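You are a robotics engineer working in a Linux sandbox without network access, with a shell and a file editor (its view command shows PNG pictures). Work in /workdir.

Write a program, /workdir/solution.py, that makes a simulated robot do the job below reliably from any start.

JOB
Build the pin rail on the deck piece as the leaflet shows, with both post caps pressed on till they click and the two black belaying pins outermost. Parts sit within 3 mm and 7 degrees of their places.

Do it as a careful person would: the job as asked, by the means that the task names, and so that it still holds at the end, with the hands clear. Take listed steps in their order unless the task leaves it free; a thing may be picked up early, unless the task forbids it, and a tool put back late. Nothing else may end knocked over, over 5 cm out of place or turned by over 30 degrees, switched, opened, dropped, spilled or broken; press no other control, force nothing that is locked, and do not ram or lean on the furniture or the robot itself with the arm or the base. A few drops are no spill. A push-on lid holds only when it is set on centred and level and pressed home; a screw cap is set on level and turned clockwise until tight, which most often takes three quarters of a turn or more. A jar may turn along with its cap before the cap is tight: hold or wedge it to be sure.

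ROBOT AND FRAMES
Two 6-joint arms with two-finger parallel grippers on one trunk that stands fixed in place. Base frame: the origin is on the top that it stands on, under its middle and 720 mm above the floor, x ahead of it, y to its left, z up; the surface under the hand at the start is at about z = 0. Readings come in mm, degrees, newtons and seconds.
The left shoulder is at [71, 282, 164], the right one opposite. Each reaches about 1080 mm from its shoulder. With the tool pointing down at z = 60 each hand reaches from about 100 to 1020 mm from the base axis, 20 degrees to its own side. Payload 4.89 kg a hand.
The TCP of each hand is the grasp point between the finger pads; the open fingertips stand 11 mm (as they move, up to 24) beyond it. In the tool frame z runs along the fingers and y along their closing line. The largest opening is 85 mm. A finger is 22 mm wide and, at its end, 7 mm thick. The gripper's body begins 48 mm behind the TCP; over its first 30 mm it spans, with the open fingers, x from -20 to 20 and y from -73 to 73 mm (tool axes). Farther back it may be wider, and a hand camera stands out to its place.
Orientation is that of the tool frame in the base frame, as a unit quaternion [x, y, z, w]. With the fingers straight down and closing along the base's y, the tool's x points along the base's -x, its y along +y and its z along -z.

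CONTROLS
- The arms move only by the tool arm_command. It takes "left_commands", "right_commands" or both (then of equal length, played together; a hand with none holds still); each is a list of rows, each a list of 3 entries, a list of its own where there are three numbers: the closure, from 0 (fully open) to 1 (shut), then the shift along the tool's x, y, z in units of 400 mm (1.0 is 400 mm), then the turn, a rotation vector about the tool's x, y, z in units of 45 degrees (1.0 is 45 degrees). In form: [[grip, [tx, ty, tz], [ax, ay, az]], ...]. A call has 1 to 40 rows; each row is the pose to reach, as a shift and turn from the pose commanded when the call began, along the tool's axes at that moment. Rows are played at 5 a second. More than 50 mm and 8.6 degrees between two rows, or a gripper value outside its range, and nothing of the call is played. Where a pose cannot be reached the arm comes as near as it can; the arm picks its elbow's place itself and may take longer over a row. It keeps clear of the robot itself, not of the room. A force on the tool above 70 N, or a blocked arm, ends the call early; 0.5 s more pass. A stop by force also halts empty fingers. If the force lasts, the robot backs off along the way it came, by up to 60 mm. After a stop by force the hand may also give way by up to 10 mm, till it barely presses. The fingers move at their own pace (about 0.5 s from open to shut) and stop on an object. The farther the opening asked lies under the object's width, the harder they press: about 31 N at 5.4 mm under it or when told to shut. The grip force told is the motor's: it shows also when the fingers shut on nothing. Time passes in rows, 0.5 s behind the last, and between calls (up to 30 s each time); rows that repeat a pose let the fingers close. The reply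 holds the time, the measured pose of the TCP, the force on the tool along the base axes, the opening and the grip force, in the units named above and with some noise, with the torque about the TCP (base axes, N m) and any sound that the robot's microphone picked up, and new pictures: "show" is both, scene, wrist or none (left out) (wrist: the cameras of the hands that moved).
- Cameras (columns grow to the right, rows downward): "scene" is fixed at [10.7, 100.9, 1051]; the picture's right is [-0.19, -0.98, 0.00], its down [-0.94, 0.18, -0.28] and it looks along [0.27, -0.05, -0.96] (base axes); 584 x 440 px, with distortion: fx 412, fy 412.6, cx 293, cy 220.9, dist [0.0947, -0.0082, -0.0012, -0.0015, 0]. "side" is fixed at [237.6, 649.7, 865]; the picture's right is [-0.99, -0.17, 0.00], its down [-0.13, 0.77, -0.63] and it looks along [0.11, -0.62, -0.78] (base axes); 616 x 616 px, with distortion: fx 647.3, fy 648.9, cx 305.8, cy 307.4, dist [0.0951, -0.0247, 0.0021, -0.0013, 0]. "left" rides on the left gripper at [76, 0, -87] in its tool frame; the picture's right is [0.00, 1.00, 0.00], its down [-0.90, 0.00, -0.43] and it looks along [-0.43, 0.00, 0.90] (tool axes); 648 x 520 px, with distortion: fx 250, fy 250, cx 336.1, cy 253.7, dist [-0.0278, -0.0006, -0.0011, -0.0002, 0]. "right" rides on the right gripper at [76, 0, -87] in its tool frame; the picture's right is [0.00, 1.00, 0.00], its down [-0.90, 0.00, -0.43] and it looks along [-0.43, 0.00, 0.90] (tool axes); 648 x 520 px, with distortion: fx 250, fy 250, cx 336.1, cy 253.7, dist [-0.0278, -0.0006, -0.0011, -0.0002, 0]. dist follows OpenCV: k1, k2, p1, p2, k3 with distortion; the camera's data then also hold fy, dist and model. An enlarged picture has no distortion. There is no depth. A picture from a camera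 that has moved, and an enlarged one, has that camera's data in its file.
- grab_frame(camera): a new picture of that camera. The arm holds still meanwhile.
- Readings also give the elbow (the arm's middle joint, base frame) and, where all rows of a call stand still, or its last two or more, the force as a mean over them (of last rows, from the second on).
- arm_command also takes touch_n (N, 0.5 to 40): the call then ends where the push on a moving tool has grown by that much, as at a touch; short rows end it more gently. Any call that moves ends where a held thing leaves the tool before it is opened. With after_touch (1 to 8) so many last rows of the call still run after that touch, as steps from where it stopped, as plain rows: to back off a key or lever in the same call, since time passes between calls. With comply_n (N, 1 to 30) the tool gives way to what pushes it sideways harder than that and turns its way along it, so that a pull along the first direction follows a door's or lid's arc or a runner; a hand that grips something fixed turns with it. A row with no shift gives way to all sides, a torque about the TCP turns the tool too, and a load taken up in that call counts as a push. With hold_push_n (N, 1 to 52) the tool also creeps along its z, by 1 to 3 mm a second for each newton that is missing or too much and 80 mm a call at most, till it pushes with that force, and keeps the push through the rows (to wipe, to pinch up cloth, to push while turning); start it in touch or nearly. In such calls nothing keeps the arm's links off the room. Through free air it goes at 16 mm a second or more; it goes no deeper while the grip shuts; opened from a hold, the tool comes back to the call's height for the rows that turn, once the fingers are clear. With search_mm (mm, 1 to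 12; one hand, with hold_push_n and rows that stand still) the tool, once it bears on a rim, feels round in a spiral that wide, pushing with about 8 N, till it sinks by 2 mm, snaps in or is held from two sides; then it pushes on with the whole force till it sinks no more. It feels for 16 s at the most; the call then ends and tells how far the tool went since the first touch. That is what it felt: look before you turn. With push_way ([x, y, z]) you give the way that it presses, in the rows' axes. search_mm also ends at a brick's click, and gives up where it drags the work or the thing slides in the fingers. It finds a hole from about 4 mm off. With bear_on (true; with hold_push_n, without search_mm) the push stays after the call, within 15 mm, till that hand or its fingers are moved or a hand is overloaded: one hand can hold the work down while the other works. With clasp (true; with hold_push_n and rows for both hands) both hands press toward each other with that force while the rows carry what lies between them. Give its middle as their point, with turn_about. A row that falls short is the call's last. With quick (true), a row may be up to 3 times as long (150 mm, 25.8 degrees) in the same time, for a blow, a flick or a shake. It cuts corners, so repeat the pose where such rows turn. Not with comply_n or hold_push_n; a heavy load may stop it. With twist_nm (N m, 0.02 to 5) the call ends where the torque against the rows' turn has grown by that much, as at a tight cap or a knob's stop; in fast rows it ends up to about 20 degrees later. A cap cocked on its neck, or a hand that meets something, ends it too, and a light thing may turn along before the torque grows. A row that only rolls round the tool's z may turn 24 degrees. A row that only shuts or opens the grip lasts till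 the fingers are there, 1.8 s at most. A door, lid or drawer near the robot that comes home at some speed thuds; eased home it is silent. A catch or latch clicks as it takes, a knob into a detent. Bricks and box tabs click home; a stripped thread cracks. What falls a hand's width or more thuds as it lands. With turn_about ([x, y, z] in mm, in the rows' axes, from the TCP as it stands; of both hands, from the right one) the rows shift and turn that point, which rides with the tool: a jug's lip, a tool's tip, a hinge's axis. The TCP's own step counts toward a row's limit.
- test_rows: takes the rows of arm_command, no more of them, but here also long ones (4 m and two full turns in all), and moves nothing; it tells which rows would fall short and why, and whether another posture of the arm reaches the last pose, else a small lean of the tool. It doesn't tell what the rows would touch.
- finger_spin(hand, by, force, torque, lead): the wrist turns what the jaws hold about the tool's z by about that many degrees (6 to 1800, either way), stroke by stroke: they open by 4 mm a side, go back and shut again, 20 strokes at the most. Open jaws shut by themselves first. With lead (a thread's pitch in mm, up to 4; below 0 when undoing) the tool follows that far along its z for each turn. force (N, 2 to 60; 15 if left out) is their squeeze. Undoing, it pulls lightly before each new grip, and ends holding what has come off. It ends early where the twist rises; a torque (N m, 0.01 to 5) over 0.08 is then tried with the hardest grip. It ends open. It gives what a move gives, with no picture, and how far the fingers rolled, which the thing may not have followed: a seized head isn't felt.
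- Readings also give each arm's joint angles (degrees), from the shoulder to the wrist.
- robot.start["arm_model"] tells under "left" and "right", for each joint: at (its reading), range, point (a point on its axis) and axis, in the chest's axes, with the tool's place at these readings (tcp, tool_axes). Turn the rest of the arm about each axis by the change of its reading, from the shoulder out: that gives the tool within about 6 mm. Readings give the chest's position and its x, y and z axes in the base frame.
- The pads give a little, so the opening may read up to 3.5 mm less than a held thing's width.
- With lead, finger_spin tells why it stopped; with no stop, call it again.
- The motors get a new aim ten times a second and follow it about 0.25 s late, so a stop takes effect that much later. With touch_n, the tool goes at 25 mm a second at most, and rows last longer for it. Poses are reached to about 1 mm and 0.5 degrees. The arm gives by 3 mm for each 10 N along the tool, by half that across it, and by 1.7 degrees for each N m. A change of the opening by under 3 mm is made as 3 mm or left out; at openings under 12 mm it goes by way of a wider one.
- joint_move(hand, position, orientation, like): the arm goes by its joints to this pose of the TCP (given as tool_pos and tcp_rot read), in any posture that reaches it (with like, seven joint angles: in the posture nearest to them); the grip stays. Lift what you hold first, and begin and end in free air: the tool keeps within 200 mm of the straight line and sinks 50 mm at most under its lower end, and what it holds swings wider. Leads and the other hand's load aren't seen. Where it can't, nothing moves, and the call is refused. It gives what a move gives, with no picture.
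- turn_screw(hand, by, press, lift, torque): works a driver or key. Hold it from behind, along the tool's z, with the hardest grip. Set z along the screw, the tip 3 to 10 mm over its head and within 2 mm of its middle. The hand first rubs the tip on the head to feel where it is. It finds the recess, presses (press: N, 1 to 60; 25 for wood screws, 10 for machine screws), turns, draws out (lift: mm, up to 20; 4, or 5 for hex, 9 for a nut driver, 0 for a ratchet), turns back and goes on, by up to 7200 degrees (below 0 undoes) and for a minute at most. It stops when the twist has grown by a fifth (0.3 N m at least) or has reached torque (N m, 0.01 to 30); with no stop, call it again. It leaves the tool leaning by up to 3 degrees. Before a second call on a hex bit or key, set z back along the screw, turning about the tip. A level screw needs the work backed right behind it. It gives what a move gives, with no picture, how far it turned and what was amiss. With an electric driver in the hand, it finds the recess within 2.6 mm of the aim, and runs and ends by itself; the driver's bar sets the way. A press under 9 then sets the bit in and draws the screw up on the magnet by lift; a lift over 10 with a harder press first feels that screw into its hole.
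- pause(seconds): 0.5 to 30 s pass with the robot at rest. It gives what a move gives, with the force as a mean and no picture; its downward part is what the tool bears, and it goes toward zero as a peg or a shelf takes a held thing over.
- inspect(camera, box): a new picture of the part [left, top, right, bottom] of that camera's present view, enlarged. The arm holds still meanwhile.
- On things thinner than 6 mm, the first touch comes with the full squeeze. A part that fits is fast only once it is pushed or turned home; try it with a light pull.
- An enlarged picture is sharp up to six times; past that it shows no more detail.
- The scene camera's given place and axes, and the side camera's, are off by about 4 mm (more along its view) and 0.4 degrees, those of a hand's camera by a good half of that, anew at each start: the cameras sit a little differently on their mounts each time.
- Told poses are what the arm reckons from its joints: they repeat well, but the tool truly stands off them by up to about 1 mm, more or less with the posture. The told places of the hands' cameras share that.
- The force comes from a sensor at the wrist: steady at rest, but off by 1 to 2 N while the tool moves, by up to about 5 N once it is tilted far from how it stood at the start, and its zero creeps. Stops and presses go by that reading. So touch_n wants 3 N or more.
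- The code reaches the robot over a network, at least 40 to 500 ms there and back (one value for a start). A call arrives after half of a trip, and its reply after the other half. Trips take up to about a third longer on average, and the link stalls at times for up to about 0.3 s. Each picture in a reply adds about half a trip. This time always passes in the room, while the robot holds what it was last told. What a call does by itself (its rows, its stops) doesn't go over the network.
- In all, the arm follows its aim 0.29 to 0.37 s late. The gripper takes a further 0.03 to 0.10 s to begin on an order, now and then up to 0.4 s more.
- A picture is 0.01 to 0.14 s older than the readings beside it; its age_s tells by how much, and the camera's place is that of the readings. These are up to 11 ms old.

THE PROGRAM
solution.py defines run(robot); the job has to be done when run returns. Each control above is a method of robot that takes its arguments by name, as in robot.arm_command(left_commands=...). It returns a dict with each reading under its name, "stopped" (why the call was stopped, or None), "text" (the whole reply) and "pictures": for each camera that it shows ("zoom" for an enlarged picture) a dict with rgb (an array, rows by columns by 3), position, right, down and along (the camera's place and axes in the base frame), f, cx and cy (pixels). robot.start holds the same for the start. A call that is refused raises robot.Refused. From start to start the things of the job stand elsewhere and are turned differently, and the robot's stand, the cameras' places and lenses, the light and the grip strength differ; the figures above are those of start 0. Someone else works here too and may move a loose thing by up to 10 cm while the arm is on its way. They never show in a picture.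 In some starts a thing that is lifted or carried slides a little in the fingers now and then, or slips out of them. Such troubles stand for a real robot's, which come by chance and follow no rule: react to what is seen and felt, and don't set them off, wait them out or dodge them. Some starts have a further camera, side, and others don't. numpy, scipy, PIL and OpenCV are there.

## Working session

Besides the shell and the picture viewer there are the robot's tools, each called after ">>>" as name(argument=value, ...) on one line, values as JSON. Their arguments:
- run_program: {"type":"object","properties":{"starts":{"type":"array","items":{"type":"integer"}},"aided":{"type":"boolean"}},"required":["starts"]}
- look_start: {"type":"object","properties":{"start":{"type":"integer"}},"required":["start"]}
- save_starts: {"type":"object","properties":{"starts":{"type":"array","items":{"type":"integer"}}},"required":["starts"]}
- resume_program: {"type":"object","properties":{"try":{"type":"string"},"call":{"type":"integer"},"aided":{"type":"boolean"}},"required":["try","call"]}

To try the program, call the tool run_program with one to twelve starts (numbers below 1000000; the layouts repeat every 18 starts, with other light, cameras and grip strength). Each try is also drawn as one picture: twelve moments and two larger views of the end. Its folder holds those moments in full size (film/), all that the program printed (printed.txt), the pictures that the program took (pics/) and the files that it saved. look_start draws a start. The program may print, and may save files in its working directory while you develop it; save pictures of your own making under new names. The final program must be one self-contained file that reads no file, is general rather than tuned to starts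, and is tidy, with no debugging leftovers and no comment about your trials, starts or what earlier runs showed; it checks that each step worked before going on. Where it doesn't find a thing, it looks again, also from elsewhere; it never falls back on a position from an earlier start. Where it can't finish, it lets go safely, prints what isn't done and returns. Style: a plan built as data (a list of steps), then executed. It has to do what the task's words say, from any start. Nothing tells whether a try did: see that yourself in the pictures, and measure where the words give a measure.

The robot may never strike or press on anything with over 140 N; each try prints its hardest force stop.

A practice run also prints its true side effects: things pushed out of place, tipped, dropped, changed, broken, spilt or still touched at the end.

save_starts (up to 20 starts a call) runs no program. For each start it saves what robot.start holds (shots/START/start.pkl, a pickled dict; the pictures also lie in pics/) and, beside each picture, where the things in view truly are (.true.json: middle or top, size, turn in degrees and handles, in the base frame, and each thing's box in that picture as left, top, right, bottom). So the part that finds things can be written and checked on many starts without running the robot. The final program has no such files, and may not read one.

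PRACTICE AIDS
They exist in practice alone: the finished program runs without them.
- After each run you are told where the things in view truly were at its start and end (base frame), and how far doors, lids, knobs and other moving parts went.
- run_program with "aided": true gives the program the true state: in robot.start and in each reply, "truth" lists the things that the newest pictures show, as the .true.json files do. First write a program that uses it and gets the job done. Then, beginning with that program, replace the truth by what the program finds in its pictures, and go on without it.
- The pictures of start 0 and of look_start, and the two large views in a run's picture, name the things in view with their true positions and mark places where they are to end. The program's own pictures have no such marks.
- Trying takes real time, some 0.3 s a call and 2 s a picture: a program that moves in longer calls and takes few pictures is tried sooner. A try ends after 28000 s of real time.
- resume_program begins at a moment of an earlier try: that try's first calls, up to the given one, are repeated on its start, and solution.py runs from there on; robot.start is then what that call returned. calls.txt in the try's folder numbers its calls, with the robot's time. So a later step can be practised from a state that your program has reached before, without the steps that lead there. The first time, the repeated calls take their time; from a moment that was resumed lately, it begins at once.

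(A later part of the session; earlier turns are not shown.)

>>> run_program(starts=[248,249,250,251,252,253,254,255,256,257,258,259], aided=false)

```text
start 248: the program ran to its end; ended at 767 s after 371 calls; force stops 0; side effects: none; picture: runs/055_start248/film.png
truly, at the start (base frame, mm): bitt post middle [390.0, 275.0, 60.0], turned -90.0 degrees; bitt post middle [390.0, 330.0, 60.0], turned -90.0 degrees; pin rail middle [219.0, 134.0, 16.0], turned -73.0 degrees; iron belaying pin middle [395.0, -130.0, 40.0], turned -90.0 degrees; wooden belaying pin middle [395.0, -75.0, 40.0], turned -90.0 degrees; wooden belaying pin middle [330.0, -75.0, 40.0], turned -90.0 degrees; wooden belaying pin middle [330.0, -130.0, 40.0], turned -90.0 degrees; wooden belaying pin middle [265.0, -130.0, 40.0], turned -90.0 degrees; iron belaying pin middle [265.0, -75.0, 40.0], turned -90.0 degrees; post cap middle [201.0, 334.0, 12.0], turned -120.0 degrees; post cap middle [277.0, 287.0, 21.0], turned -8.0 degrees; pin rail leaflet middle [622.0, -16.0, 133.0], turned -88.0 degrees; deck piece middle [330.0, 100.0, 22.0], turned -90.0 degrees; pin rail board middle [340.0, 100.0, 16.0], turned -90.0 degrees
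truly, at the end (base frame, mm): bitt post middle [331.0, -4.0, 71.0], turned -90.0 degrees; bitt post middle [331.0, 204.0, 71.0], turned -90.0 degrees; pin rail middle [331.0, 99.0, 107.0], turned -90.0 degrees; iron belaying pin middle [331.0, 169.0, 113.0], turned -30.0 degrees; wooden belaying pin middle [331.0, 57.0, 113.0], turned -30.0 degrees; wooden belaying pin middle [331.0, 85.0, 113.0], turned -90.0 degrees; wooden belaying pin middle [331.0, 141.0, 113.0], turned -151.0 degrees; wooden belaying pin middle [331.0, 113.0, 113.0], turned -150.0 degrees; iron belaying pin middle [330.0, 29.0, 113.0], turned -151.0 degrees; post cap middle [331.0, 204.0, 126.0], turned -89.0 degrees; post cap middle [331.0, -4.0, 126.0], turned -14.0 degrees; pin rail leaflet middle [622.0, -16.0, 133.0], turned -88.0 degrees
Done: set the right post
Done: set the left post
Done: lay the rail
Done: set the right cap
Done: set the left cap
Done: press the right cap
Done: press the left cap
Done: set a black pin in hole 1
Done: set a wooden pin in hole 2
Done: set a wooden pin in hole 3
Done: set a wooden pin in hole 4
Done: set a wooden pin in hole 5
Done: set a black pin in hole 6
The pin rail is built.

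start 249: the program ran to its end; ended at 671 s after 395 calls; force stops 0; side effects: none; picture: runs/055_start249/film.png
truly, at the start (base frame, mm): bitt post middle [340.0, 225.0, 60.0], turned -90.0 degrees; bitt post middle [340.0, 280.0, 60.0], turned -90.0 degrees; pin rail middle [177.0, 200.0, 16.0], turned -94.0 degrees; iron belaying pin middle [345.0, -180.0, 40.0], turned -90.0 degrees; wooden belaying pin middle [345.0, -125.0, 40.0], turned -90.0 degrees; wooden belaying pin middle [280.0, -125.0, 40.0], turned -90.0 degrees; wooden belaying pin middle [280.0, -180.0, 40.0], turned -90.0 degrees; wooden belaying pin middle [215.0, -180.0, 40.0], turned -90.0 degrees; iron belaying pin middle [215.0, -125.0, 40.0], turned -90.0 degrees; post cap middle [154.0, -8.0, 12.0], turned -179.0 degrees; post cap middle [246.0, 322.0, 12.0], turned 41.0 degrees; pin rail leaflet middle [545.0, 85.0, 133.0], turned -93.0 degrees; deck piece middle [280.0, 50.0, 22.0], turned -90.0 degrees; pin rail board middle [290.0, 50.0, 16.0], turned -90.0 degrees
truly, at the end (base frame, mm): bitt post middle [280.0, -54.0, 71.0], turned -90.0 degrees; bitt post middle [280.0, 154.0, 71.0], turned -90.0 degrees; pin rail middle [280.0, 49.0, 107.0], turned -90.0 degrees; iron belaying pin middle [280.0, 119.0, 113.0], turned -35.0 degrees; wooden belaying pin middle [279.0, 7.0, 113.0], turned -30.0 degrees; wooden belaying pin middle [280.0, 35.0, 113.0], turned -90.0 degrees; wooden belaying pin middle [280.0, 91.0, 113.0], turned -30.0 degrees; wooden belaying pin middle [280.0, 63.0, 113.0], turned -30.0 degrees; iron belaying pin middle [280.0, -21.0, 113.0], turned -30.0 degrees; post cap middle [280.0, -54.0, 126.0], turned 0.0 degrees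; post cap middle [280.0, 154.0, 126.0], turned 44.0 degrees
Done: set the right post
Done: set the left post
Done: lay the rail
Done: set the right cap
Done: set the left cap
Done: press the right cap
Done: press the left cap
Done: set a black pin in hole 1
Done: set a wooden pin in hole 2
Done: set a wooden pin in hole 3
Done: set a wooden pin in hole 4
Done: set a wooden pin in hole 5
Done: set a black pin in hole 6
The pin rail is built.

start 250: the program ran to its end; ended at 630 s after 355 calls; force stops 0; side effects: none; picture: runs/055_start250/film.png
truly, at the start (base frame, mm): bitt post middle [340.0, 225.0, 60.0], turned -90.0 degrees; bitt post middle [340.0, 280.0, 60.0], turned -90.0 degrees; pin rail middle [193.0, 50.0, 16.0], turned -90.0 degrees; iron belaying pin middle [345.0, -180.0, 40.0], turned -90.0 degrees; wooden belaying pin middle [345.0, -125.0, 40.0], turned -90.0 degrees; wooden belaying pin middle [280.0, -125.0, 40.0], turned -90.0 degrees; wooden belaying pin middle [280.0, -180.0, 40.0], turned -90.0 degrees; wooden belaying pin middle [215.0, -180.0, 40.0], turned -90.0 degrees; iron belaying pin middle [215.0, -125.0, 40.0], turned -90.0 degrees; post cap middle [182.0, 264.0, 21.0], turned -3.0 degrees; post cap middle [426.0, 312.0, 12.0], turned 80.0 degrees; pin rail leaflet middle [569.0, 87.0, 133.0], turned -91.0 degrees; deck piece middle [280.0, 50.0, 22.0], turned -90.0 degrees; pin rail board middle [290.0, 50.0, 16.0], turned -90.0 degrees
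truly, at the end (base frame, mm): bitt post middle [280.0, -54.0, 71.0], turned -90.0 degrees; bitt post middle [280.0, 154.0, 71.0], turned -90.0 degrees; pin rail middle [280.0, 49.0, 107.0], turned -90.0 degrees; iron belaying pin middle [280.0, 119.0, 113.0], turned -33.0 degrees; wooden belaying pin middle [280.0, 7.0, 113.0], turned -150.0 degrees; wooden belaying pin middle [281.0, 35.0, 113.0], turned -90.0 degrees; wooden belaying pin middle [280.0, 91.0, 113.0], turned -150.0 degrees; wooden belaying pin middle [280.0, 63.0, 113.0], turned -30.0 degrees; iron belaying pin middle [280.0, -21.0, 113.0], turned -150.0 degrees; post cap middle [280.0, 154.0, 126.0], turned 29.0 degrees; post cap middle [280.0, -54.0, 126.0], turned 46.0 degrees
Done: set the right post
Done: set the left post
Done: lay the rail
Done: set the right cap
Done: set the left cap
Done: press the right cap
Done: press the left cap
Done: set a black pin in hole 1
Done: set a wooden pin in hole 2
Done: set a wooden pin in hole 3
Done: set a wooden pin in hole 4
Done: set a wooden pin in hole 5
Done: set a black pin in hole 6
The pin rail is built.

start 251: the program ran to its end; ended at 637 s after 401 calls; force stops 0; side effects: none; picture: runs/055_start251/film.png
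truly, at the start (base frame, mm): bitt post middle [290.0, 225.0, 60.0], turned -90.0 degrees; bitt post middle [290.0, 280.0, 60.0], turned -90.0 degrees; pin rail middle [101.0, 43.0, 11.0], turned 89.0 degrees; iron belaying pin middle [295.0, -180.0, 40.0], turned -90.0 degrees; wooden belaying pin middle [295.0, -125.0, 40.0], turned -90.0 degrees; wooden belaying pin middle [230.0, -125.0, 40.0], turned -90.0 degrees; wooden belaying pin middle [230.0, -180.0, 40.0], turned -90.0 degrees; wooden belaying pin middle [165.0, -180.0, 40.0], turned -90.0 degrees; iron belaying pin middle [165.0, -125.0, 40.0], turned -90.0 degrees; post cap middle [249.0, 307.0, 21.0], turned -45.0 degrees; post cap middle [116.0, 216.0, 21.0], turned 102.0 degrees; pin rail leaflet middle [505.0, 73.0, 133.0], turned -92.0 degrees; deck piece middle [230.0, 50.0, 22.0], turned -90.0 degrees; pin rail board middle [240.0, 50.0, 16.0], turned -90.0 degrees
truly, at the end (base frame, mm): bitt post middle [230.0, -54.0, 71.0], turned -90.0 degrees; bitt post middle [230.0, 154.0, 71.0], turned -90.0 degrees; pin rail middle [231.0, 49.0, 107.0], turned 90.0 degrees; iron belaying pin middle [231.0, 119.0, 113.0], turned -30.0 degrees; wooden belaying pin middle [231.0, 7.0, 113.0], turned -149.0 degrees; wooden belaying pin middle [231.0, 35.0, 113.0], turned -89.0 degrees; wooden belaying pin middle [230.0, 91.0, 113.0], turned -149.0 degrees; wooden belaying pin middle [230.0, 63.0, 113.0], turned -149.0 degrees; iron belaying pin middle [231.0, -21.0, 113.0], turned -29.0 degrees; post cap middle [230.0, -54.0, 126.0], turned -45.0 degrees; post cap middle [230.0, 154.0, 126.0], turned 135.0 degrees
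Done: set the right post
Done: set the left post
Trouble with 'lay the rail': the rail was not reached, as the fingers touched something
Done: lay the rail
Done: set the right cap
Done: set the left cap
Done: press the right cap
Done: press the left cap
Done: set a black pin in hole 1
Done: set a wooden pin in hole 2
Done: set a wooden pin in hole 3
Done: set a wooden pin in hole 4
Done: set a wooden pin in hole 5
Done: set a black pin in hole 6
The pin rail is built.

start 252: the program ran to its end; ended at 772 s after 444 calls; force stops 0; side effects: none; picture: runs/055_start252/film.png
truly, at the start (base frame, mm): bitt post middle [390.0, 175.0, 60.0], turned -90.0 degrees; bitt post middle [390.0, 230.0, 60.0], turned -90.0 degrees; pin rail middle [199.0, 226.0, 13.0], turned -105.0 degrees; iron belaying pin middle [395.0, -230.0, 40.0], turned -90.0 degrees; wooden belaying pin middle [395.0, -175.0, 40.0], turned -90.0 degrees; wooden belaying pin middle [330.0, -175.0, 40.0], turned -90.0 degrees; wooden belaying pin middle [330.0, -230.0, 40.0], turned -90.0 degrees; wooden belaying pin middle [265.0, -230.0, 40.0], turned -90.0 degrees; iron belaying pin middle [265.0, -175.0, 40.0], turned -90.0 degrees; post cap middle [313.0, 272.0, 12.0], turned -152.0 degrees; post cap middle [450.0, 243.0, 21.0], turned 130.0 degrees; pin rail leaflet middle [593.0, 20.0, 133.0], turned -90.0 degrees; deck piece middle [330.0, 0.0, 22.0], turned -90.0 degrees; pin rail board middle [340.0, 0.0, 16.0], turned -90.0 degrees
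truly, at the end (base frame, mm): bitt post middle [330.0, -104.0, 71.0], turned -90.0 degrees; bitt post middle [330.0, 104.0, 71.0], turned -90.0 degrees; pin rail middle [330.0, -1.0, 107.0], turned -90.0 degrees; iron belaying pin middle [330.0, -71.0, 113.0], turned -30.0 degrees; wooden belaying pin middle [330.0, -43.0, 113.0], turned -30.0 degrees; wooden belaying pin middle [329.0, 13.0, 113.0], turned -90.0 degrees; wooden belaying pin middle [329.0, -15.0, 113.0], turned -67.0 degrees; wooden belaying pin middle [329.0, 41.0, 113.0], turned -65.0 degrees; iron belaying pin middle [330.0, 69.0, 113.0], turned -43.0 degrees; post cap middle [330.0, 104.0, 126.0], turned 119.0 degrees; post cap middle [330.0, -104.0, 126.0], turned 44.0 degrees
Done: set the right post
Done: set the left post
Done: lay the rail
Trouble with 'set the right cap': the cap was not between the fingers
Trouble with 'set the right cap': the cap slipped out of the fingers
Done: set the right cap
Done: set the left cap
Done: press the right cap
Done: press the left cap
Done: set a black pin in hole 1
Done: set a wooden pin in hole 2
Done: set a wooden pin in hole 3
Done: set a wooden pin in hole 4
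Done: set a wooden pin in hole 5
Done: set a black pin in hole 6
The pin rail is built.

start 253: the program ran to its end; ended at 599 s after 342 calls; force stops 0; side effects: none; picture: runs/055_start253/film.png
truly, at the start (base frame, mm): bitt post middle [390.0, 125.0, 60.0], turned -90.0 degrees; bitt post middle [390.0, 180.0, 60.0], turned -90.0 degrees; pin rail middle [243.0, -50.0, 16.0], turned -90.0 degrees; iron belaying pin middle [395.0, -280.0, 40.0], turned -90.0 degrees; wooden belaying pin middle [395.0, -225.0, 40.0], turned -90.0 degrees; wooden belaying pin middle [330.0, -225.0, 40.0], turned -90.0 degrees; wooden belaying pin middle [330.0, -280.0, 40.0], turned -90.0 degrees; wooden belaying pin middle [265.0, -280.0, 40.0], turned -90.0 degrees; iron belaying pin middle [265.0, -225.0, 40.0], turned -90.0 degrees; post cap middle [432.0, 176.0, 21.0], turned 145.0 degrees; post cap middle [256.0, 125.0, 21.0], turned 5.0 degrees; pin rail leaflet middle [593.0, -30.0, 133.0], turned -87.0 degrees; deck piece middle [330.0, -50.0, 22.0], turned -90.0 degrees; pin rail board middle [340.0, -50.0, 16.0], turned -90.0 degrees
truly, at the end (base frame, mm): bitt post middle [331.0, -154.0, 71.0], turned -90.0 degrees; bitt post middle [330.0, 55.0, 71.0], turned -90.0 degrees; pin rail middle [331.0, -50.0, 107.0], turned -90.0 degrees; iron belaying pin middle [331.0, -120.0, 113.0], turned -30.0 degrees; wooden belaying pin middle [331.0, -92.0, 113.0], turned -29.0 degrees; wooden belaying pin middle [331.0, -7.0, 113.0], turned -89.0 degrees; wooden belaying pin middle [331.0, -64.0, 113.0], turned -150.0 degrees; wooden belaying pin middle [331.0, -35.0, 113.0], turned -149.0 degrees; iron belaying pin middle [331.0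, 20.0, 113.0], turned -33.0 degrees; post cap middle [331.0, -154.0, 126.0], turned 149.0 degrees; post cap middle [330.0, 55.0, 126.0], turned 12.0 degrees; pin rail leaflet middle [593.0, -30.0, 133.0], turned -87.0 degrees
Done: set the right post
Done: set the left post
Done: lay the rail
Done: set the right cap
Done: set the left cap
Done: press the right cap
Done: press the left cap
Done: set a black pin in hole 1
Done: set a wooden pin in hole 2
Done: set a wooden pin in hole 3
Done: set a wooden pin in hole 4
Done: set a wooden pin in hole 5
Done: set a black pin in hole 6
The pin rail is built.

start 254: the program ran to its end; ended at 729 s after 361 calls; force stops 0; side effects: none; picture: runs/055_start254/film.png
truly, at the start (base frame, mm): bitt post middle [390.0, 125.0, 60.0], turned -90.0 degrees; bitt post middle [390.0, 180.0, 60.0], turned -90.0 degrees; pin rail middle [202.0, -171.0, 13.0], turned -85.0 degrees; iron belaying pin middle [395.0, -280.0, 40.0], turned -90.0 degrees; wooden belaying pin middle [395.0, -225.0, 40.0], turned -90.0 degrees; wooden belaying pin middle [330.0, -225.0, 40.0], turned -90.0 degrees; wooden belaying pin middle [330.0, -280.0, 40.0], turned -90.0 degrees; wooden belaying pin middle [265.0, -280.0, 40.0], turned -90.0 degrees; iron belaying pin middle [265.0, -225.0, 40.0], turned -90.0 degrees; post cap middle [220.0, 142.0, 21.0], turned 147.0 degrees; post cap middle [319.0, 205.0, 21.0], turned 45.0 degrees; pin rail leaflet middle [611.0, -38.0, 133.0], turned -92.0 degrees; deck piece middle [330.0, -50.0, 22.0], turned -90.0 degrees; pin rail board middle [340.0, -50.0, 16.0], turned -90.0 degrees
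truly, at the end (base frame, mm): bitt post middle [330.0, -154.0, 71.0], turned -90.0 degrees; bitt post middle [330.0, 54.0, 71.0], turned -90.0 degrees; pin rail middle [330.0, -50.0, 107.0], turned -90.0 degrees; iron belaying pin middle [330.0, -119.0, 113.0], turned -30.0 degrees; wooden belaying pin middle [330.0, -91.0, 113.0], turned -150.0 degrees; wooden belaying pin middle [330.0, -7.0, 113.0], turned -91.0 degrees; wooden belaying pin middle [330.0, -63.0, 113.0], turned -30.0 degrees; wooden belaying pin middle [330.0, -36.0, 113.0], turned -150.0 degrees; iron belaying pin middle [330.0, 20.0, 113.0], turned -31.0 degrees; post cap middle [330.0, 54.0, 126.0], turned 150.0 degrees; post cap middle [330.0, -154.0, 126.0], turned 45.0 degrees; pin rail leaflet middle [611.0, -38.0, 133.0], turned -92.0 degrees
Done: set the right post
Done: set the left post
Done: lay the rail
Trouble with 'set the right cap': the cap is not to be seen where it was
Done: set the right cap
Done: set the left cap
Done: press the right cap
Done: press the left cap
Done: set a black pin in hole 1
Done: set a wooden pin in hole 2
Done: set a wooden pin in hole 3
Done: set a wooden pin in hole 4
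Done: set a wooden pin in hole 5
Done: set a black pin in hole 6
The pin rail is built.

start 255: the program ran to its end; ended at 1118 s after 644 calls; force stops 0; side effects: none; picture: runs/055_start255/film.png
truly, at the start (base frame, mm): bitt post middle [290.0, 175.0, 60.0], turned -90.0 degrees; bitt post middle [290.0, 230.0, 60.0], turned -90.0 degrees; pin rail middle [141.0, 90.0, 16.0], turned 88.0 degrees; iron belaying pin middle [295.0, -230.0, 40.0], turned -90.0 degrees; wooden belaying pin middle [295.0, -175.0, 40.0], turned -90.0 degrees; wooden belaying pin middle [230.0, -175.0, 40.0], turned -90.0 degrees; wooden belaying pin middle [230.0, -230.0, 40.0], turned -90.0 degrees; wooden belaying pin middle [165.0, -230.0, 40.0], turned -90.0 degrees; iron belaying pin middle [165.0, -175.0, 40.0], turned -90.0 degrees; post cap middle [225.0, 190.0, 21.0], turned 137.0 degrees; post cap middle [251.0, 274.0, 12.0], turned -141.0 degrees; pin rail leaflet middle [531.0, -27.0, 133.0], turned -91.0 degrees; deck piece middle [230.0, 0.0, 22.0], turned -90.0 degrees; pin rail board middle [240.0, 0.0, 16.0], turned -90.0 degrees
truly, at the end (base frame, mm): bitt post middle [230.0, -105.0, 71.0], turned -90.0 degrees; bitt post middle [230.0, 103.0, 71.0], turned -90.0 degrees; pin rail middle [230.0, -1.0, 107.0], turned 90.0 degrees; iron belaying pin middle [230.0, 69.0, 113.0], turned -30.0 degrees; wooden belaying pin middle [230.0, -15.0, 113.0], turned -15.0 degrees; wooden belaying pin middle [230.0, -43.0, 113.0], turned -90.0 degrees; wooden belaying pin middle [230.0, 13.0, 113.0], turned -120.0 degrees; wooden belaying pin middle [230.0, 41.0, 113.0], turned 18.0 degrees; iron belaying pin middle [230.0, -71.0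, 113.0], turned -149.0 degrees; post cap middle [230.0, -105.0, 126.0], turned 137.0 degrees; post cap middle [230.0, 103.0, 126.0], turned 131.0 degrees; pin rail leaflet middle [531.0, -27.0, 133.0], turned -91.0 degrees
Done: set the right post
Done: set the left post
Done: lay the rail
Done: set the right cap
Done: set the left cap
Done: press the right cap
Done: press the left cap
Done: set a black pin in hole 1
Trouble with 'set a wooden pin in hole 2': the hand has no room for the wooden pin as it is held
Trouble with 'set a wooden pin in hole 2': the wooden pin was not reached, as the fingers touched something
Done: set a wooden pin in hole 2
Done: set a wooden pin in hole 3
Done: set a wooden pin in hole 4
Trouble with 'set a wooden pin in hole 5': the wooden pin slipped out of the fingers
Trouble with 'set a wooden pin in hole 5': the wooden pin is not to be seen where it was
Done: set a wooden pin in hole 5
Done: set a black pin in hole 6
The pin rail is built.

start 256: the program ran to its end; ended at 603 s after 342 calls; force stops 0; side effects: none; picture: runs/055_start256/film.png
truly, at the start (base frame, mm): bitt post middle [390.0, 175.0, 60.0], turned -90.0 degrees; bitt post middle [390.0, 230.0, 60.0], turned -90.0 degrees; pin rail middle [202.0, 36.0, 15.0], turned 120.0 degrees; iron belaying pin middle [395.0, -230.0, 40.0], turned -90.0 degrees; wooden belaying pin middle [395.0, -175.0, 40.0], turned -90.0 degrees; wooden belaying pin middle [330.0, -175.0, 40.0], turned -90.0 degrees; wooden belaying pin middle [330.0, -230.0, 40.0], turned -90.0 degrees; wooden belaying pin middle [265.0, -230.0, 40.0], turned -90.0 degrees; iron belaying pin middle [265.0, -175.0, 40.0], turned -90.0 degrees; post cap middle [344.0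, 274.0, 12.0], turned -67.0 degrees; post cap middle [337.0, 228.0, 21.0], turned 99.0 degrees; pin rail leaflet middle [613.0, -18.0, 133.0], turned -87.0 degrees; deck piece middle [330.0, 0.0, 22.0], turned -90.0 degrees; pin rail board middle [340.0, 0.0, 16.0], turned -90.0 degrees
truly, at the end (base frame, mm): bitt post middle [331.0, -105.0, 71.0], turned -90.0 degrees; bitt post middle [331.0, 103.0, 71.0], turned -90.0 degrees; pin rail middle [331.0, -1.0, 107.0], turned 90.0 degrees; iron belaying pin middle [331.0, -71.0, 113.0], turned -150.0 degrees; wooden belaying pin middle [331.0, -43.0, 113.0], turned -31.0 degrees; wooden belaying pin middle [331.0, 13.0, 113.0], turned -91.0 degrees; wooden belaying pin middle [331.0, -15.0, 113.0], turned -30.0 degrees; wooden belaying pin middle [331.0, 41.0, 113.0], turned -151.0 degrees; iron belaying pin middle [331.0, 69.0, 113.0], turned -151.0 degrees; post cap middle [331.0, 103.0, 126.0], turned 19.0 degrees; post cap middle [331.0, -105.0, 126.0], turned 103.0 degrees; pin rail leaflet middle [613.0, -18.0, 133.0], turned -87.0 degrees
Done: set the right post
Done: set the left post
Done: lay the rail
Done: set the right cap
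Done: set the left cap
Done: press the right cap
Done: press the left cap
Done: set a black pin in hole 1
Done: set a wooden pin in hole 2
Done: set a wooden pin in hole 3
Done: set a wooden pin in hole 4
Done: set a wooden pin in hole 5
Done: set a black pin in hole 6
The pin rail is built.

start 257: the program ran to its end; ended at 749 s after 448 calls; force stops 0; side effects: none; picture: runs/055_start257/film.png
truly, at the start (base frame, mm): bitt post middle [390.0, 125.0, 60.0], turned -90.0 degrees; bitt post middle [390.0, 180.0, 60.0], turned -90.0 degrees; pin rail middle [211.0, -44.0, 16.0], turned 117.0 degrees; iron belaying pin middle [395.0, -280.0, 40.0], turned -90.0 degrees; wooden belaying pin middle [395.0, -225.0, 40.0], turned -90.0 degrees; wooden belaying pin middle [330.0, -225.0, 40.0], turned -90.0 degrees; wooden belaying pin middle [330.0, -280.0, 40.0], turned -90.0 degrees; wooden belaying pin middle [265.0, -280.0, 40.0], turned -90.0 degrees; iron belaying pin middle [265.0, -225.0, 40.0], turned -90.0 degrees; post cap middle [184.0, 201.0, 9.0], turned -102.0 degrees; post cap middle [258.0, 189.0, 21.0], turned -34.0 degrees; pin rail leaflet middle [593.0, -45.0, 133.0], turned -87.0 degrees; deck piece middle [330.0, -50.0, 22.0], turned -90.0 degrees; pin rail board middle [340.0, -50.0, 16.0], turned -90.0 degrees
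truly, at the end (base frame, mm): bitt post middle [330.0, -154.0, 71.0], turned -90.0 degrees; bitt post middle [331.0, 54.0, 71.0], turned -90.0 degrees; pin rail middle [331.0, -49.0, 107.0], turned 90.0 degrees; iron belaying pin middle [331.0, -119.0, 113.0], turned -31.0 degrees; wooden belaying pin middle [331.0, -91.0, 113.0], turned -30.0 degrees; wooden belaying pin middle [331.0, -35.0, 113.0], turned -90.0 degrees; wooden belaying pin middle [331.0, -63.0, 113.0], turned -30.0 degrees; wooden belaying pin middle [331.0, -7.0, 113.0], turned -30.0 degrees; iron belaying pin middle [331.0, 20.0, 113.0], turned -30.0 degrees; post cap middle [331.0, 54.0, 126.0], turned -165.0 degrees; post cap middle [330.0, -154.0, 126.0], turned -31.0 degrees; pin rail leaflet middle [593.0, -45.0, 133.0], turned -87.0 degrees
Done: set the right post
Done: set the left post
Done: lay the rail
Done: set the right cap
Done: set the left cap
Done: press the right cap
Done: press the left cap
Done: set a black pin in hole 1
Done: set a wooden pin in hole 2
Done: set a wooden pin in hole 3
Done: set a wooden pin in hole 4
Done: set a wooden pin in hole 5
Done: set a black pin in hole 6
The pin rail is built.

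start 258: the program ran to its end; ended at 711 s after 391 calls; force stops 0; side effects: none; picture: runs/055_start258/film.png
truly, at the start (base frame, mm): bitt post middle [390.0, 175.0, 60.0], turned -90.0 degrees; bitt post middle [390.0, 230.0, 60.0], turned -90.0 degrees; pin rail middle [306.0, -268.0, 13.0], turned 180.0 degrees; iron belaying pin middle [395.0, -230.0, 40.0], turned -90.0 degrees; wooden belaying pin middle [395.0, -175.0, 40.0], turned -90.0 degrees; wooden belaying pin middle [330.0, -175.0, 40.0], turned -90.0 degrees; wooden belaying pin middle [330.0, -230.0, 40.0], turned -90.0 degrees; wooden belaying pin middle [265.0, -230.0, 40.0], turned -90.0 degrees; iron belaying pin middle [265.0, -175.0, 40.0], turned -90.0 degrees; post cap middle [485.0, 255.0, 10.0], turned -97.0 degrees; post cap middle [344.0, 253.0, 21.0], turned -45.0 degrees; pin rail leaflet middle [605.0, -25.0, 133.0], turned -97.0 degrees; deck piece middle [330.0, 0.0, 22.0], turned -90.0 degrees; pin rail board middle [340.0, 0.0, 16.0], turned -90.0 degrees
truly, at the end (base frame, mm): bitt post middle [330.0, -104.0, 71.0], turned -90.0 degrees; bitt post middle [330.0, 104.0, 71.0], turned -90.0 degrees; pin rail middle [330.0, 1.0, 107.0], turned -90.0 degrees; iron belaying pin middle [330.0, -69.0, 113.0], turned -150.0 degrees; wooden belaying pin middle [330.0, -41.0, 113.0], turned -30.0 degrees; wooden belaying pin middle [330.0, 43.0, 113.0], turned -91.0 degrees; wooden belaying pin middle [330.0, -13.0, 113.0], turned -30.0 degrees; wooden belaying pin middle [330.0, 15.0, 113.0], turned -150.0 degrees; iron belaying pin middle [330.0, 71.0, 113.0], turned -150.0 degrees; post cap middle [330.0, 104.0, 126.0], turned -74.0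 degrees; post cap middle [330.0, -104.0, 126.0], turned -45.0 degrees; pin rail leaflet middle [605.0, -25.0, 133.0], turned -97.0 degrees
Done: set the right post
Done: set the left post
Done: lay the rail
Done: set the right cap
Done: set the left cap
Done: press the right cap
Done: press the left cap
Done: set a black pin in hole 1
Done: set a wooden pin in hole 2
Done: set a wooden pin in hole 3
Done: set a wooden pin in hole 4
Done: set a wooden pin in hole 5
Done: set a black pin in hole 6
The pin rail is built.

start 259: the program ran to its end; ended at 736 s after 415 calls; force stops 0; side effects: none; picture: runs/055_start259/film.png
truly, at the start (base frame, mm): bitt post middle [390.0, 275.0, 60.0], turned -90.0 degrees; bitt post middle [390.0, 330.0, 60.0], turned -90.0 degrees; pin rail middle [247.0, 309.0, 16.0], turned 89.0 degrees; iron belaying pin middle [395.0, -130.0, 40.0], turned -90.0 degrees; wooden belaying pin middle [395.0, -75.0, 40.0], turned -90.0 degrees; wooden belaying pin middle [330.0, -75.0, 40.0], turned -90.0 degrees; wooden belaying pin middle [330.0, -130.0, 40.0], turned -90.0 degrees; wooden belaying pin middle [265.0, -130.0, 40.0], turned -90.0 degrees; iron belaying pin middle [265.0, -75.0, 40.0], turned -90.0 degrees; post cap middle [300.0, 275.0, 21.0], turned -90.0 degrees; post cap middle [307.0, 392.0, 9.0], turned -124.0 degrees; pin rail leaflet middle [612.0, 137.0, 133.0], turned -90.0 degrees; deck piece middle [330.0, 100.0, 22.0], turned -90.0 degrees; pin rail board middle [340.0, 100.0, 16.0], turned -90.0 degrees
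truly, at the end (base frame, mm): bitt post middle [330.0, -4.0, 71.0], turned -90.0 degrees; bitt post middle [330.0, 204.0, 71.0], turned -90.0 degrees; pin rail middle [330.0, 100.0, 107.0], turned 90.0 degrees; iron belaying pin middle [330.0, 170.0, 113.0], turned -151.0 degrees; wooden belaying pin middle [330.0, 57.0, 113.0], turned -30.0 degrees; wooden belaying pin middle [330.0, 85.0, 113.0], turned -90.0 degrees; wooden belaying pin middle [330.0, 142.0, 113.0], turned -150.0 degrees; wooden belaying pin middle [330.0, 114.0, 113.0], turned -150.0 degrees; iron belaying pin middle [330.0, 30.0, 113.0], turned -30.0 degrees; post cap middle [330.0, -4.0, 126.0], turned -60.0 degrees; post cap middle [330.0, 204.0, 126.0], turned 137.0 degrees; pin rail leaflet middle [612.0, 137.0, 133.0], turned -90.0 degrees
Done: set the right post
Done: set the left post
Done: lay the rail
Done: set the right cap
Trouble with 'set the left cap': the cap was not between the fingers
Done: set the left cap
Done: press the right cap
Done: press the left cap
Done: set a black pin in hole 1
Done: set a wooden pin in hole 2
Done: set a wooden pin in hole 3
Done: set a wooden pin in hole 4
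Done: set a wooden pin in hole 5
Done: set a black pin in hole 6
The pin rail is built.
```

View /workdir/runs/055_start255/film.png

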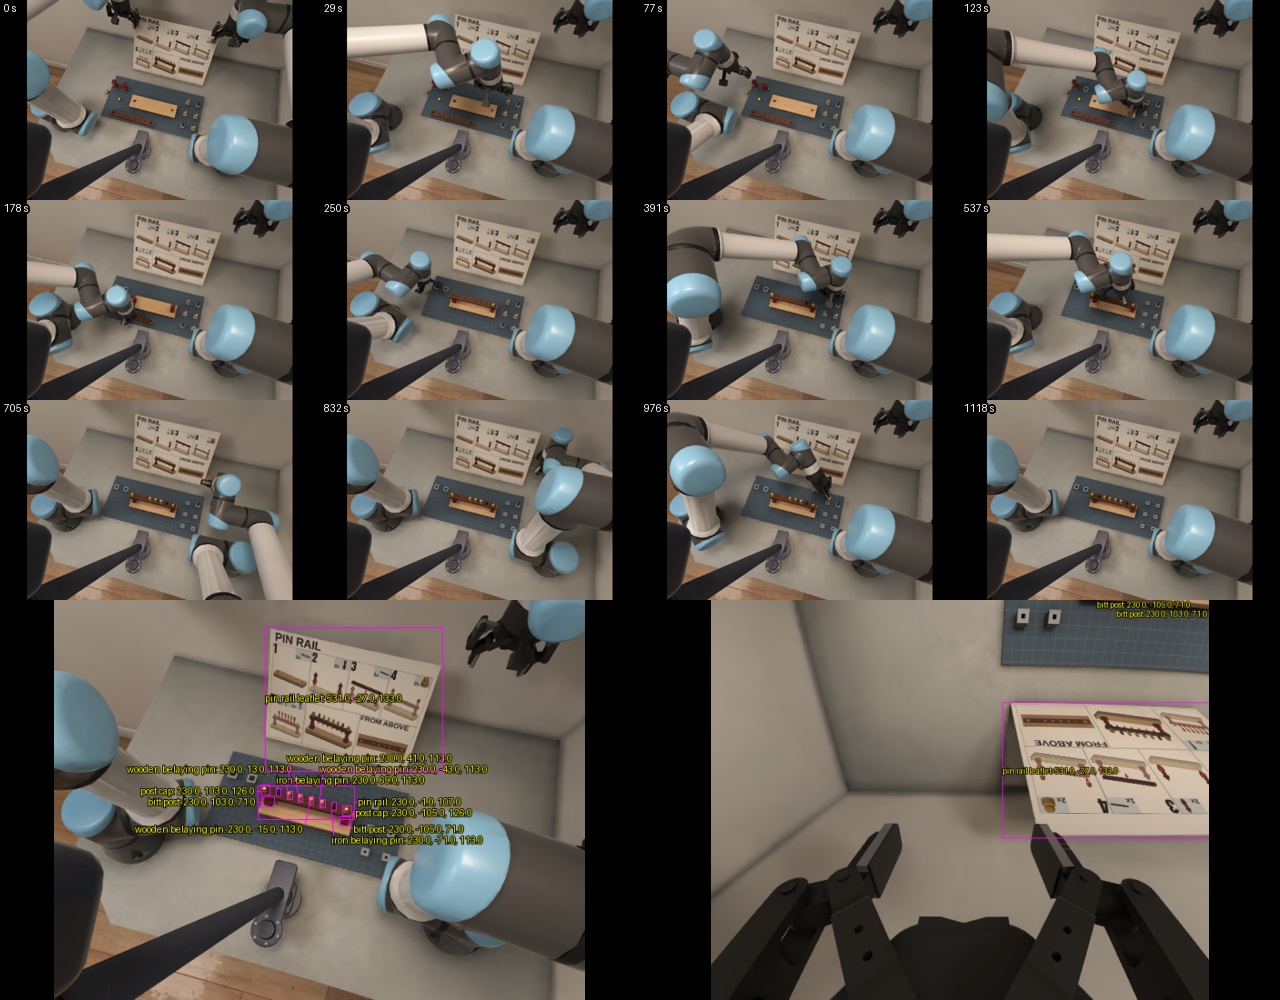

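```bash
cd /workdir; awk '$2>811 && $2<1110 {print $4}' runs/054_start246/calls.txt | sort | uniq -c; awk '$2>811 && $2<1110 {printf "%s:%s ", $2, substr($4,1,1)}' runs/054_start246/calls.txt | head -c 1800; echo; cmp solution.py runs/055_start255/solution.py && cmp solution.py runs/054_start236/solution.py && cat src/*.py | cmp - solution.py && echo "solution.py is the clean, tested file"; grep -n "print(" solution.py
```

```text
      4 arm_command
      2 inspect
    138 test_rows
812.0:a 812.1:i 812.5:t 818.1:a 818.1:t 818.3:t 820.0:t 821.6:t 823.4:t 825.3:t 827.3:t 829.3:t 829.5:t 831.1:t 832.9:t 834.7:t 836.6:t 838.5:t 840.7:t 840.9:t 842.8:t 844.4:t 846.4:t 848.1:t 850.4:t 852.3:t 852.4:t 852.6:t 854.5:t 856.7:t 858.7:t 861.2:t 863.2:t 865.8:t 866.0:t 868.2:t 870.2:t 872.7:t 874.6:t 877.2:t 879.3:t 879.5:t 881.1:t 882.9:t 884.5:t 886.5:t 888.1:t 890.1:t 890.2:t 892.0:t 893.6:t 895.4:t 897.0:t 899.0:t 900.6:t 900.8:t 902.9:t 905.5:t 907.8:t 910.7:t 913.0:t 916.2:t 916.4:t 919.3:t 921.7:t 924.7:t 927.0:t 930.2:t 932.7:t 932.8:t 934.7:t 936.8:t 938.7:t 941.0:t 942.9:t 945.3:t 945.5:t 947.7:t 949.6:t 951.9:t 953.9:t 956.4:t 958.3:t 958.5:t 961.2:t 964.5:t 967.3:t 970.8:t 973.7:t 977.4:t 977.6:t 980.9:t 983.7:t 987.3:t 990.1:t 993.9:t 996.7:t 996.9:t 999.0:t 1001.3:t 1003.4:t 1005.9:t 1008.0:t 1010.6:t 1010.8:t 1013.3:t 1015.4:t 1018.0:t 1020.1:t 1022.8:t 1025.0:t 1025.2:t 1028.5:t 1032.2:t 1035.3:t 1039.2:t 1042.4:t 1046.5:t 1046.7:t 1050.6:t 1053.9:t 1057.8:t 1061.0:t 1065.2:t 1068.3:t 1068.6:t 1070.8:t 1073.5:t 1075.9:t 1078.7:t 1081.0:t 1084.0:t 1084.2:t 1087.0:t 1089.3:t 1092.0:t 1094.2:t 1097.2:t 1099.5:t 1099.7:t 1100.6:t 1106.8:a 1109.1:a 1109.2:i 
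solution.py is the clean, tested file
2027:            print(f"Trouble with '{step.name}': {trouble}")
2034:            print(f"Done: {step.name}")
2042:                print(f"Trouble with '{step.name}': {self.lose(part, 'has left its seat')}")
2081:        print(f"Stopping: {trouble}")
2086:    print("Not done: " + ", ".join(undone) if undone else "The pin rail is built.")
```

```bash
cd /workdir && for r in 030_start200 045_start213 048_start225 048_start232; do echo "== $r"; grep -E '^(Trouble|Not done|Stopping)' runs/$r/printed.txt | cut -c1-170 | uniq -c | (head -5; echo ...; tail -1); done; echo; cat runs/054_*/printed.txt runs/055_*/printed.txt | grep -E '^(Trouble|Not done|The pin)' | sed "s/Trouble with '[^']*': //" | sort | uniq -c
```

```text
== 030_start200
      1 Trouble with 'set a wooden pin in hole 4': the wooden pin has left its seat
      1 Trouble with 'set a wooden pin in hole 4': the wooden pin slipped out of the fingers
      1 Trouble with 'set a wooden pin in hole 4': the wooden pin is not to be seen where it was
      1 Trouble with 'set a wooden pin in hole 4': the wooden pin slipped out of the fingers
      2 Trouble with 'set a wooden pin in hole 4': the wooden pin is not to be seen where it was
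...
== 045_start213
      1 Trouble with 'set the right cap': the cap slipped out of the fingers
      1 Trouble with 'set the left cap': the cap was not between the fingers
      1 Trouble with 'set a wooden pin in hole 5': the hand has no room for the wooden pin as it is held
      1 Trouble with 'set a wooden pin in hole 2': the wooden pin has left its seat
      1 Trouble with 'set a wooden pin in hole 4': the wooden pin has left its seat
...
== 048_start225
      1 Trouble with 'set a wooden pin in hole 5': the hand has no room for the wooden pin as it is held
      1 Trouble with 'set the left cap': the cap has left its seat
      1 Trouble with 'set a wooden pin in hole 2': the wooden pin has left its seat
      1 Trouble with 'set a wooden pin in hole 3': the wooden pin has left its seat
      1 Trouble with 'set a wooden pin in hole 4': the wooden pin has left its seat
...
== 048_start232
      1 Trouble with 'set a black pin in hole 6': the black pin slipped out of the fingers
      6 Trouble with 'set a black pin in hole 6': the black pin lies where no hand can take it
      2 Trouble with 'set a black pin in hole 6': the black pin is not to be seen where it was
      5 Trouble with 'set a black pin in hole 6': the black pin lies where no hand can take it
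      1 Trouble with 'set a black pin in hole 6': the black pin is not to be seen where it was
...

     24 The pin rail is built.
      3 the cap is not to be seen where it was
      2 the cap slipped out of the fingers
      2 the cap was not between the fingers
      1 the hand has no room for the cap as it is held
      1 the hand has no room for the wooden pin as it is held
      1 the rail is not to be seen where it was
      1 the rail was not reached, as the fingers touched something
      1 the wooden pin is not to be seen where it was
      1 the wooden pin slipped out of the fingers
      1 the wooden pin was not reached, as the fingers touched something
```

View /workdir/runs/045_start213/film.png

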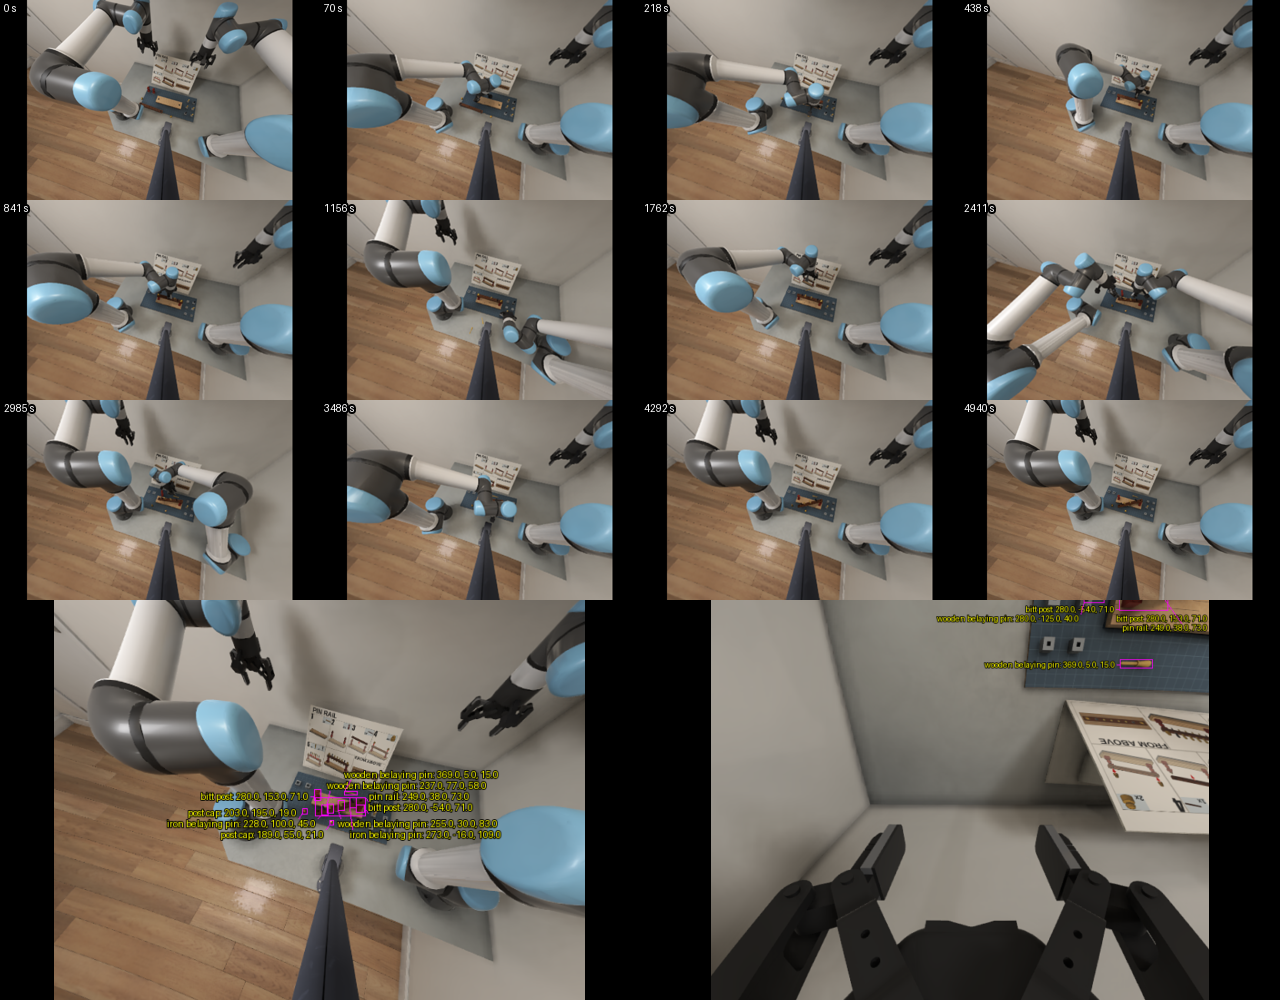

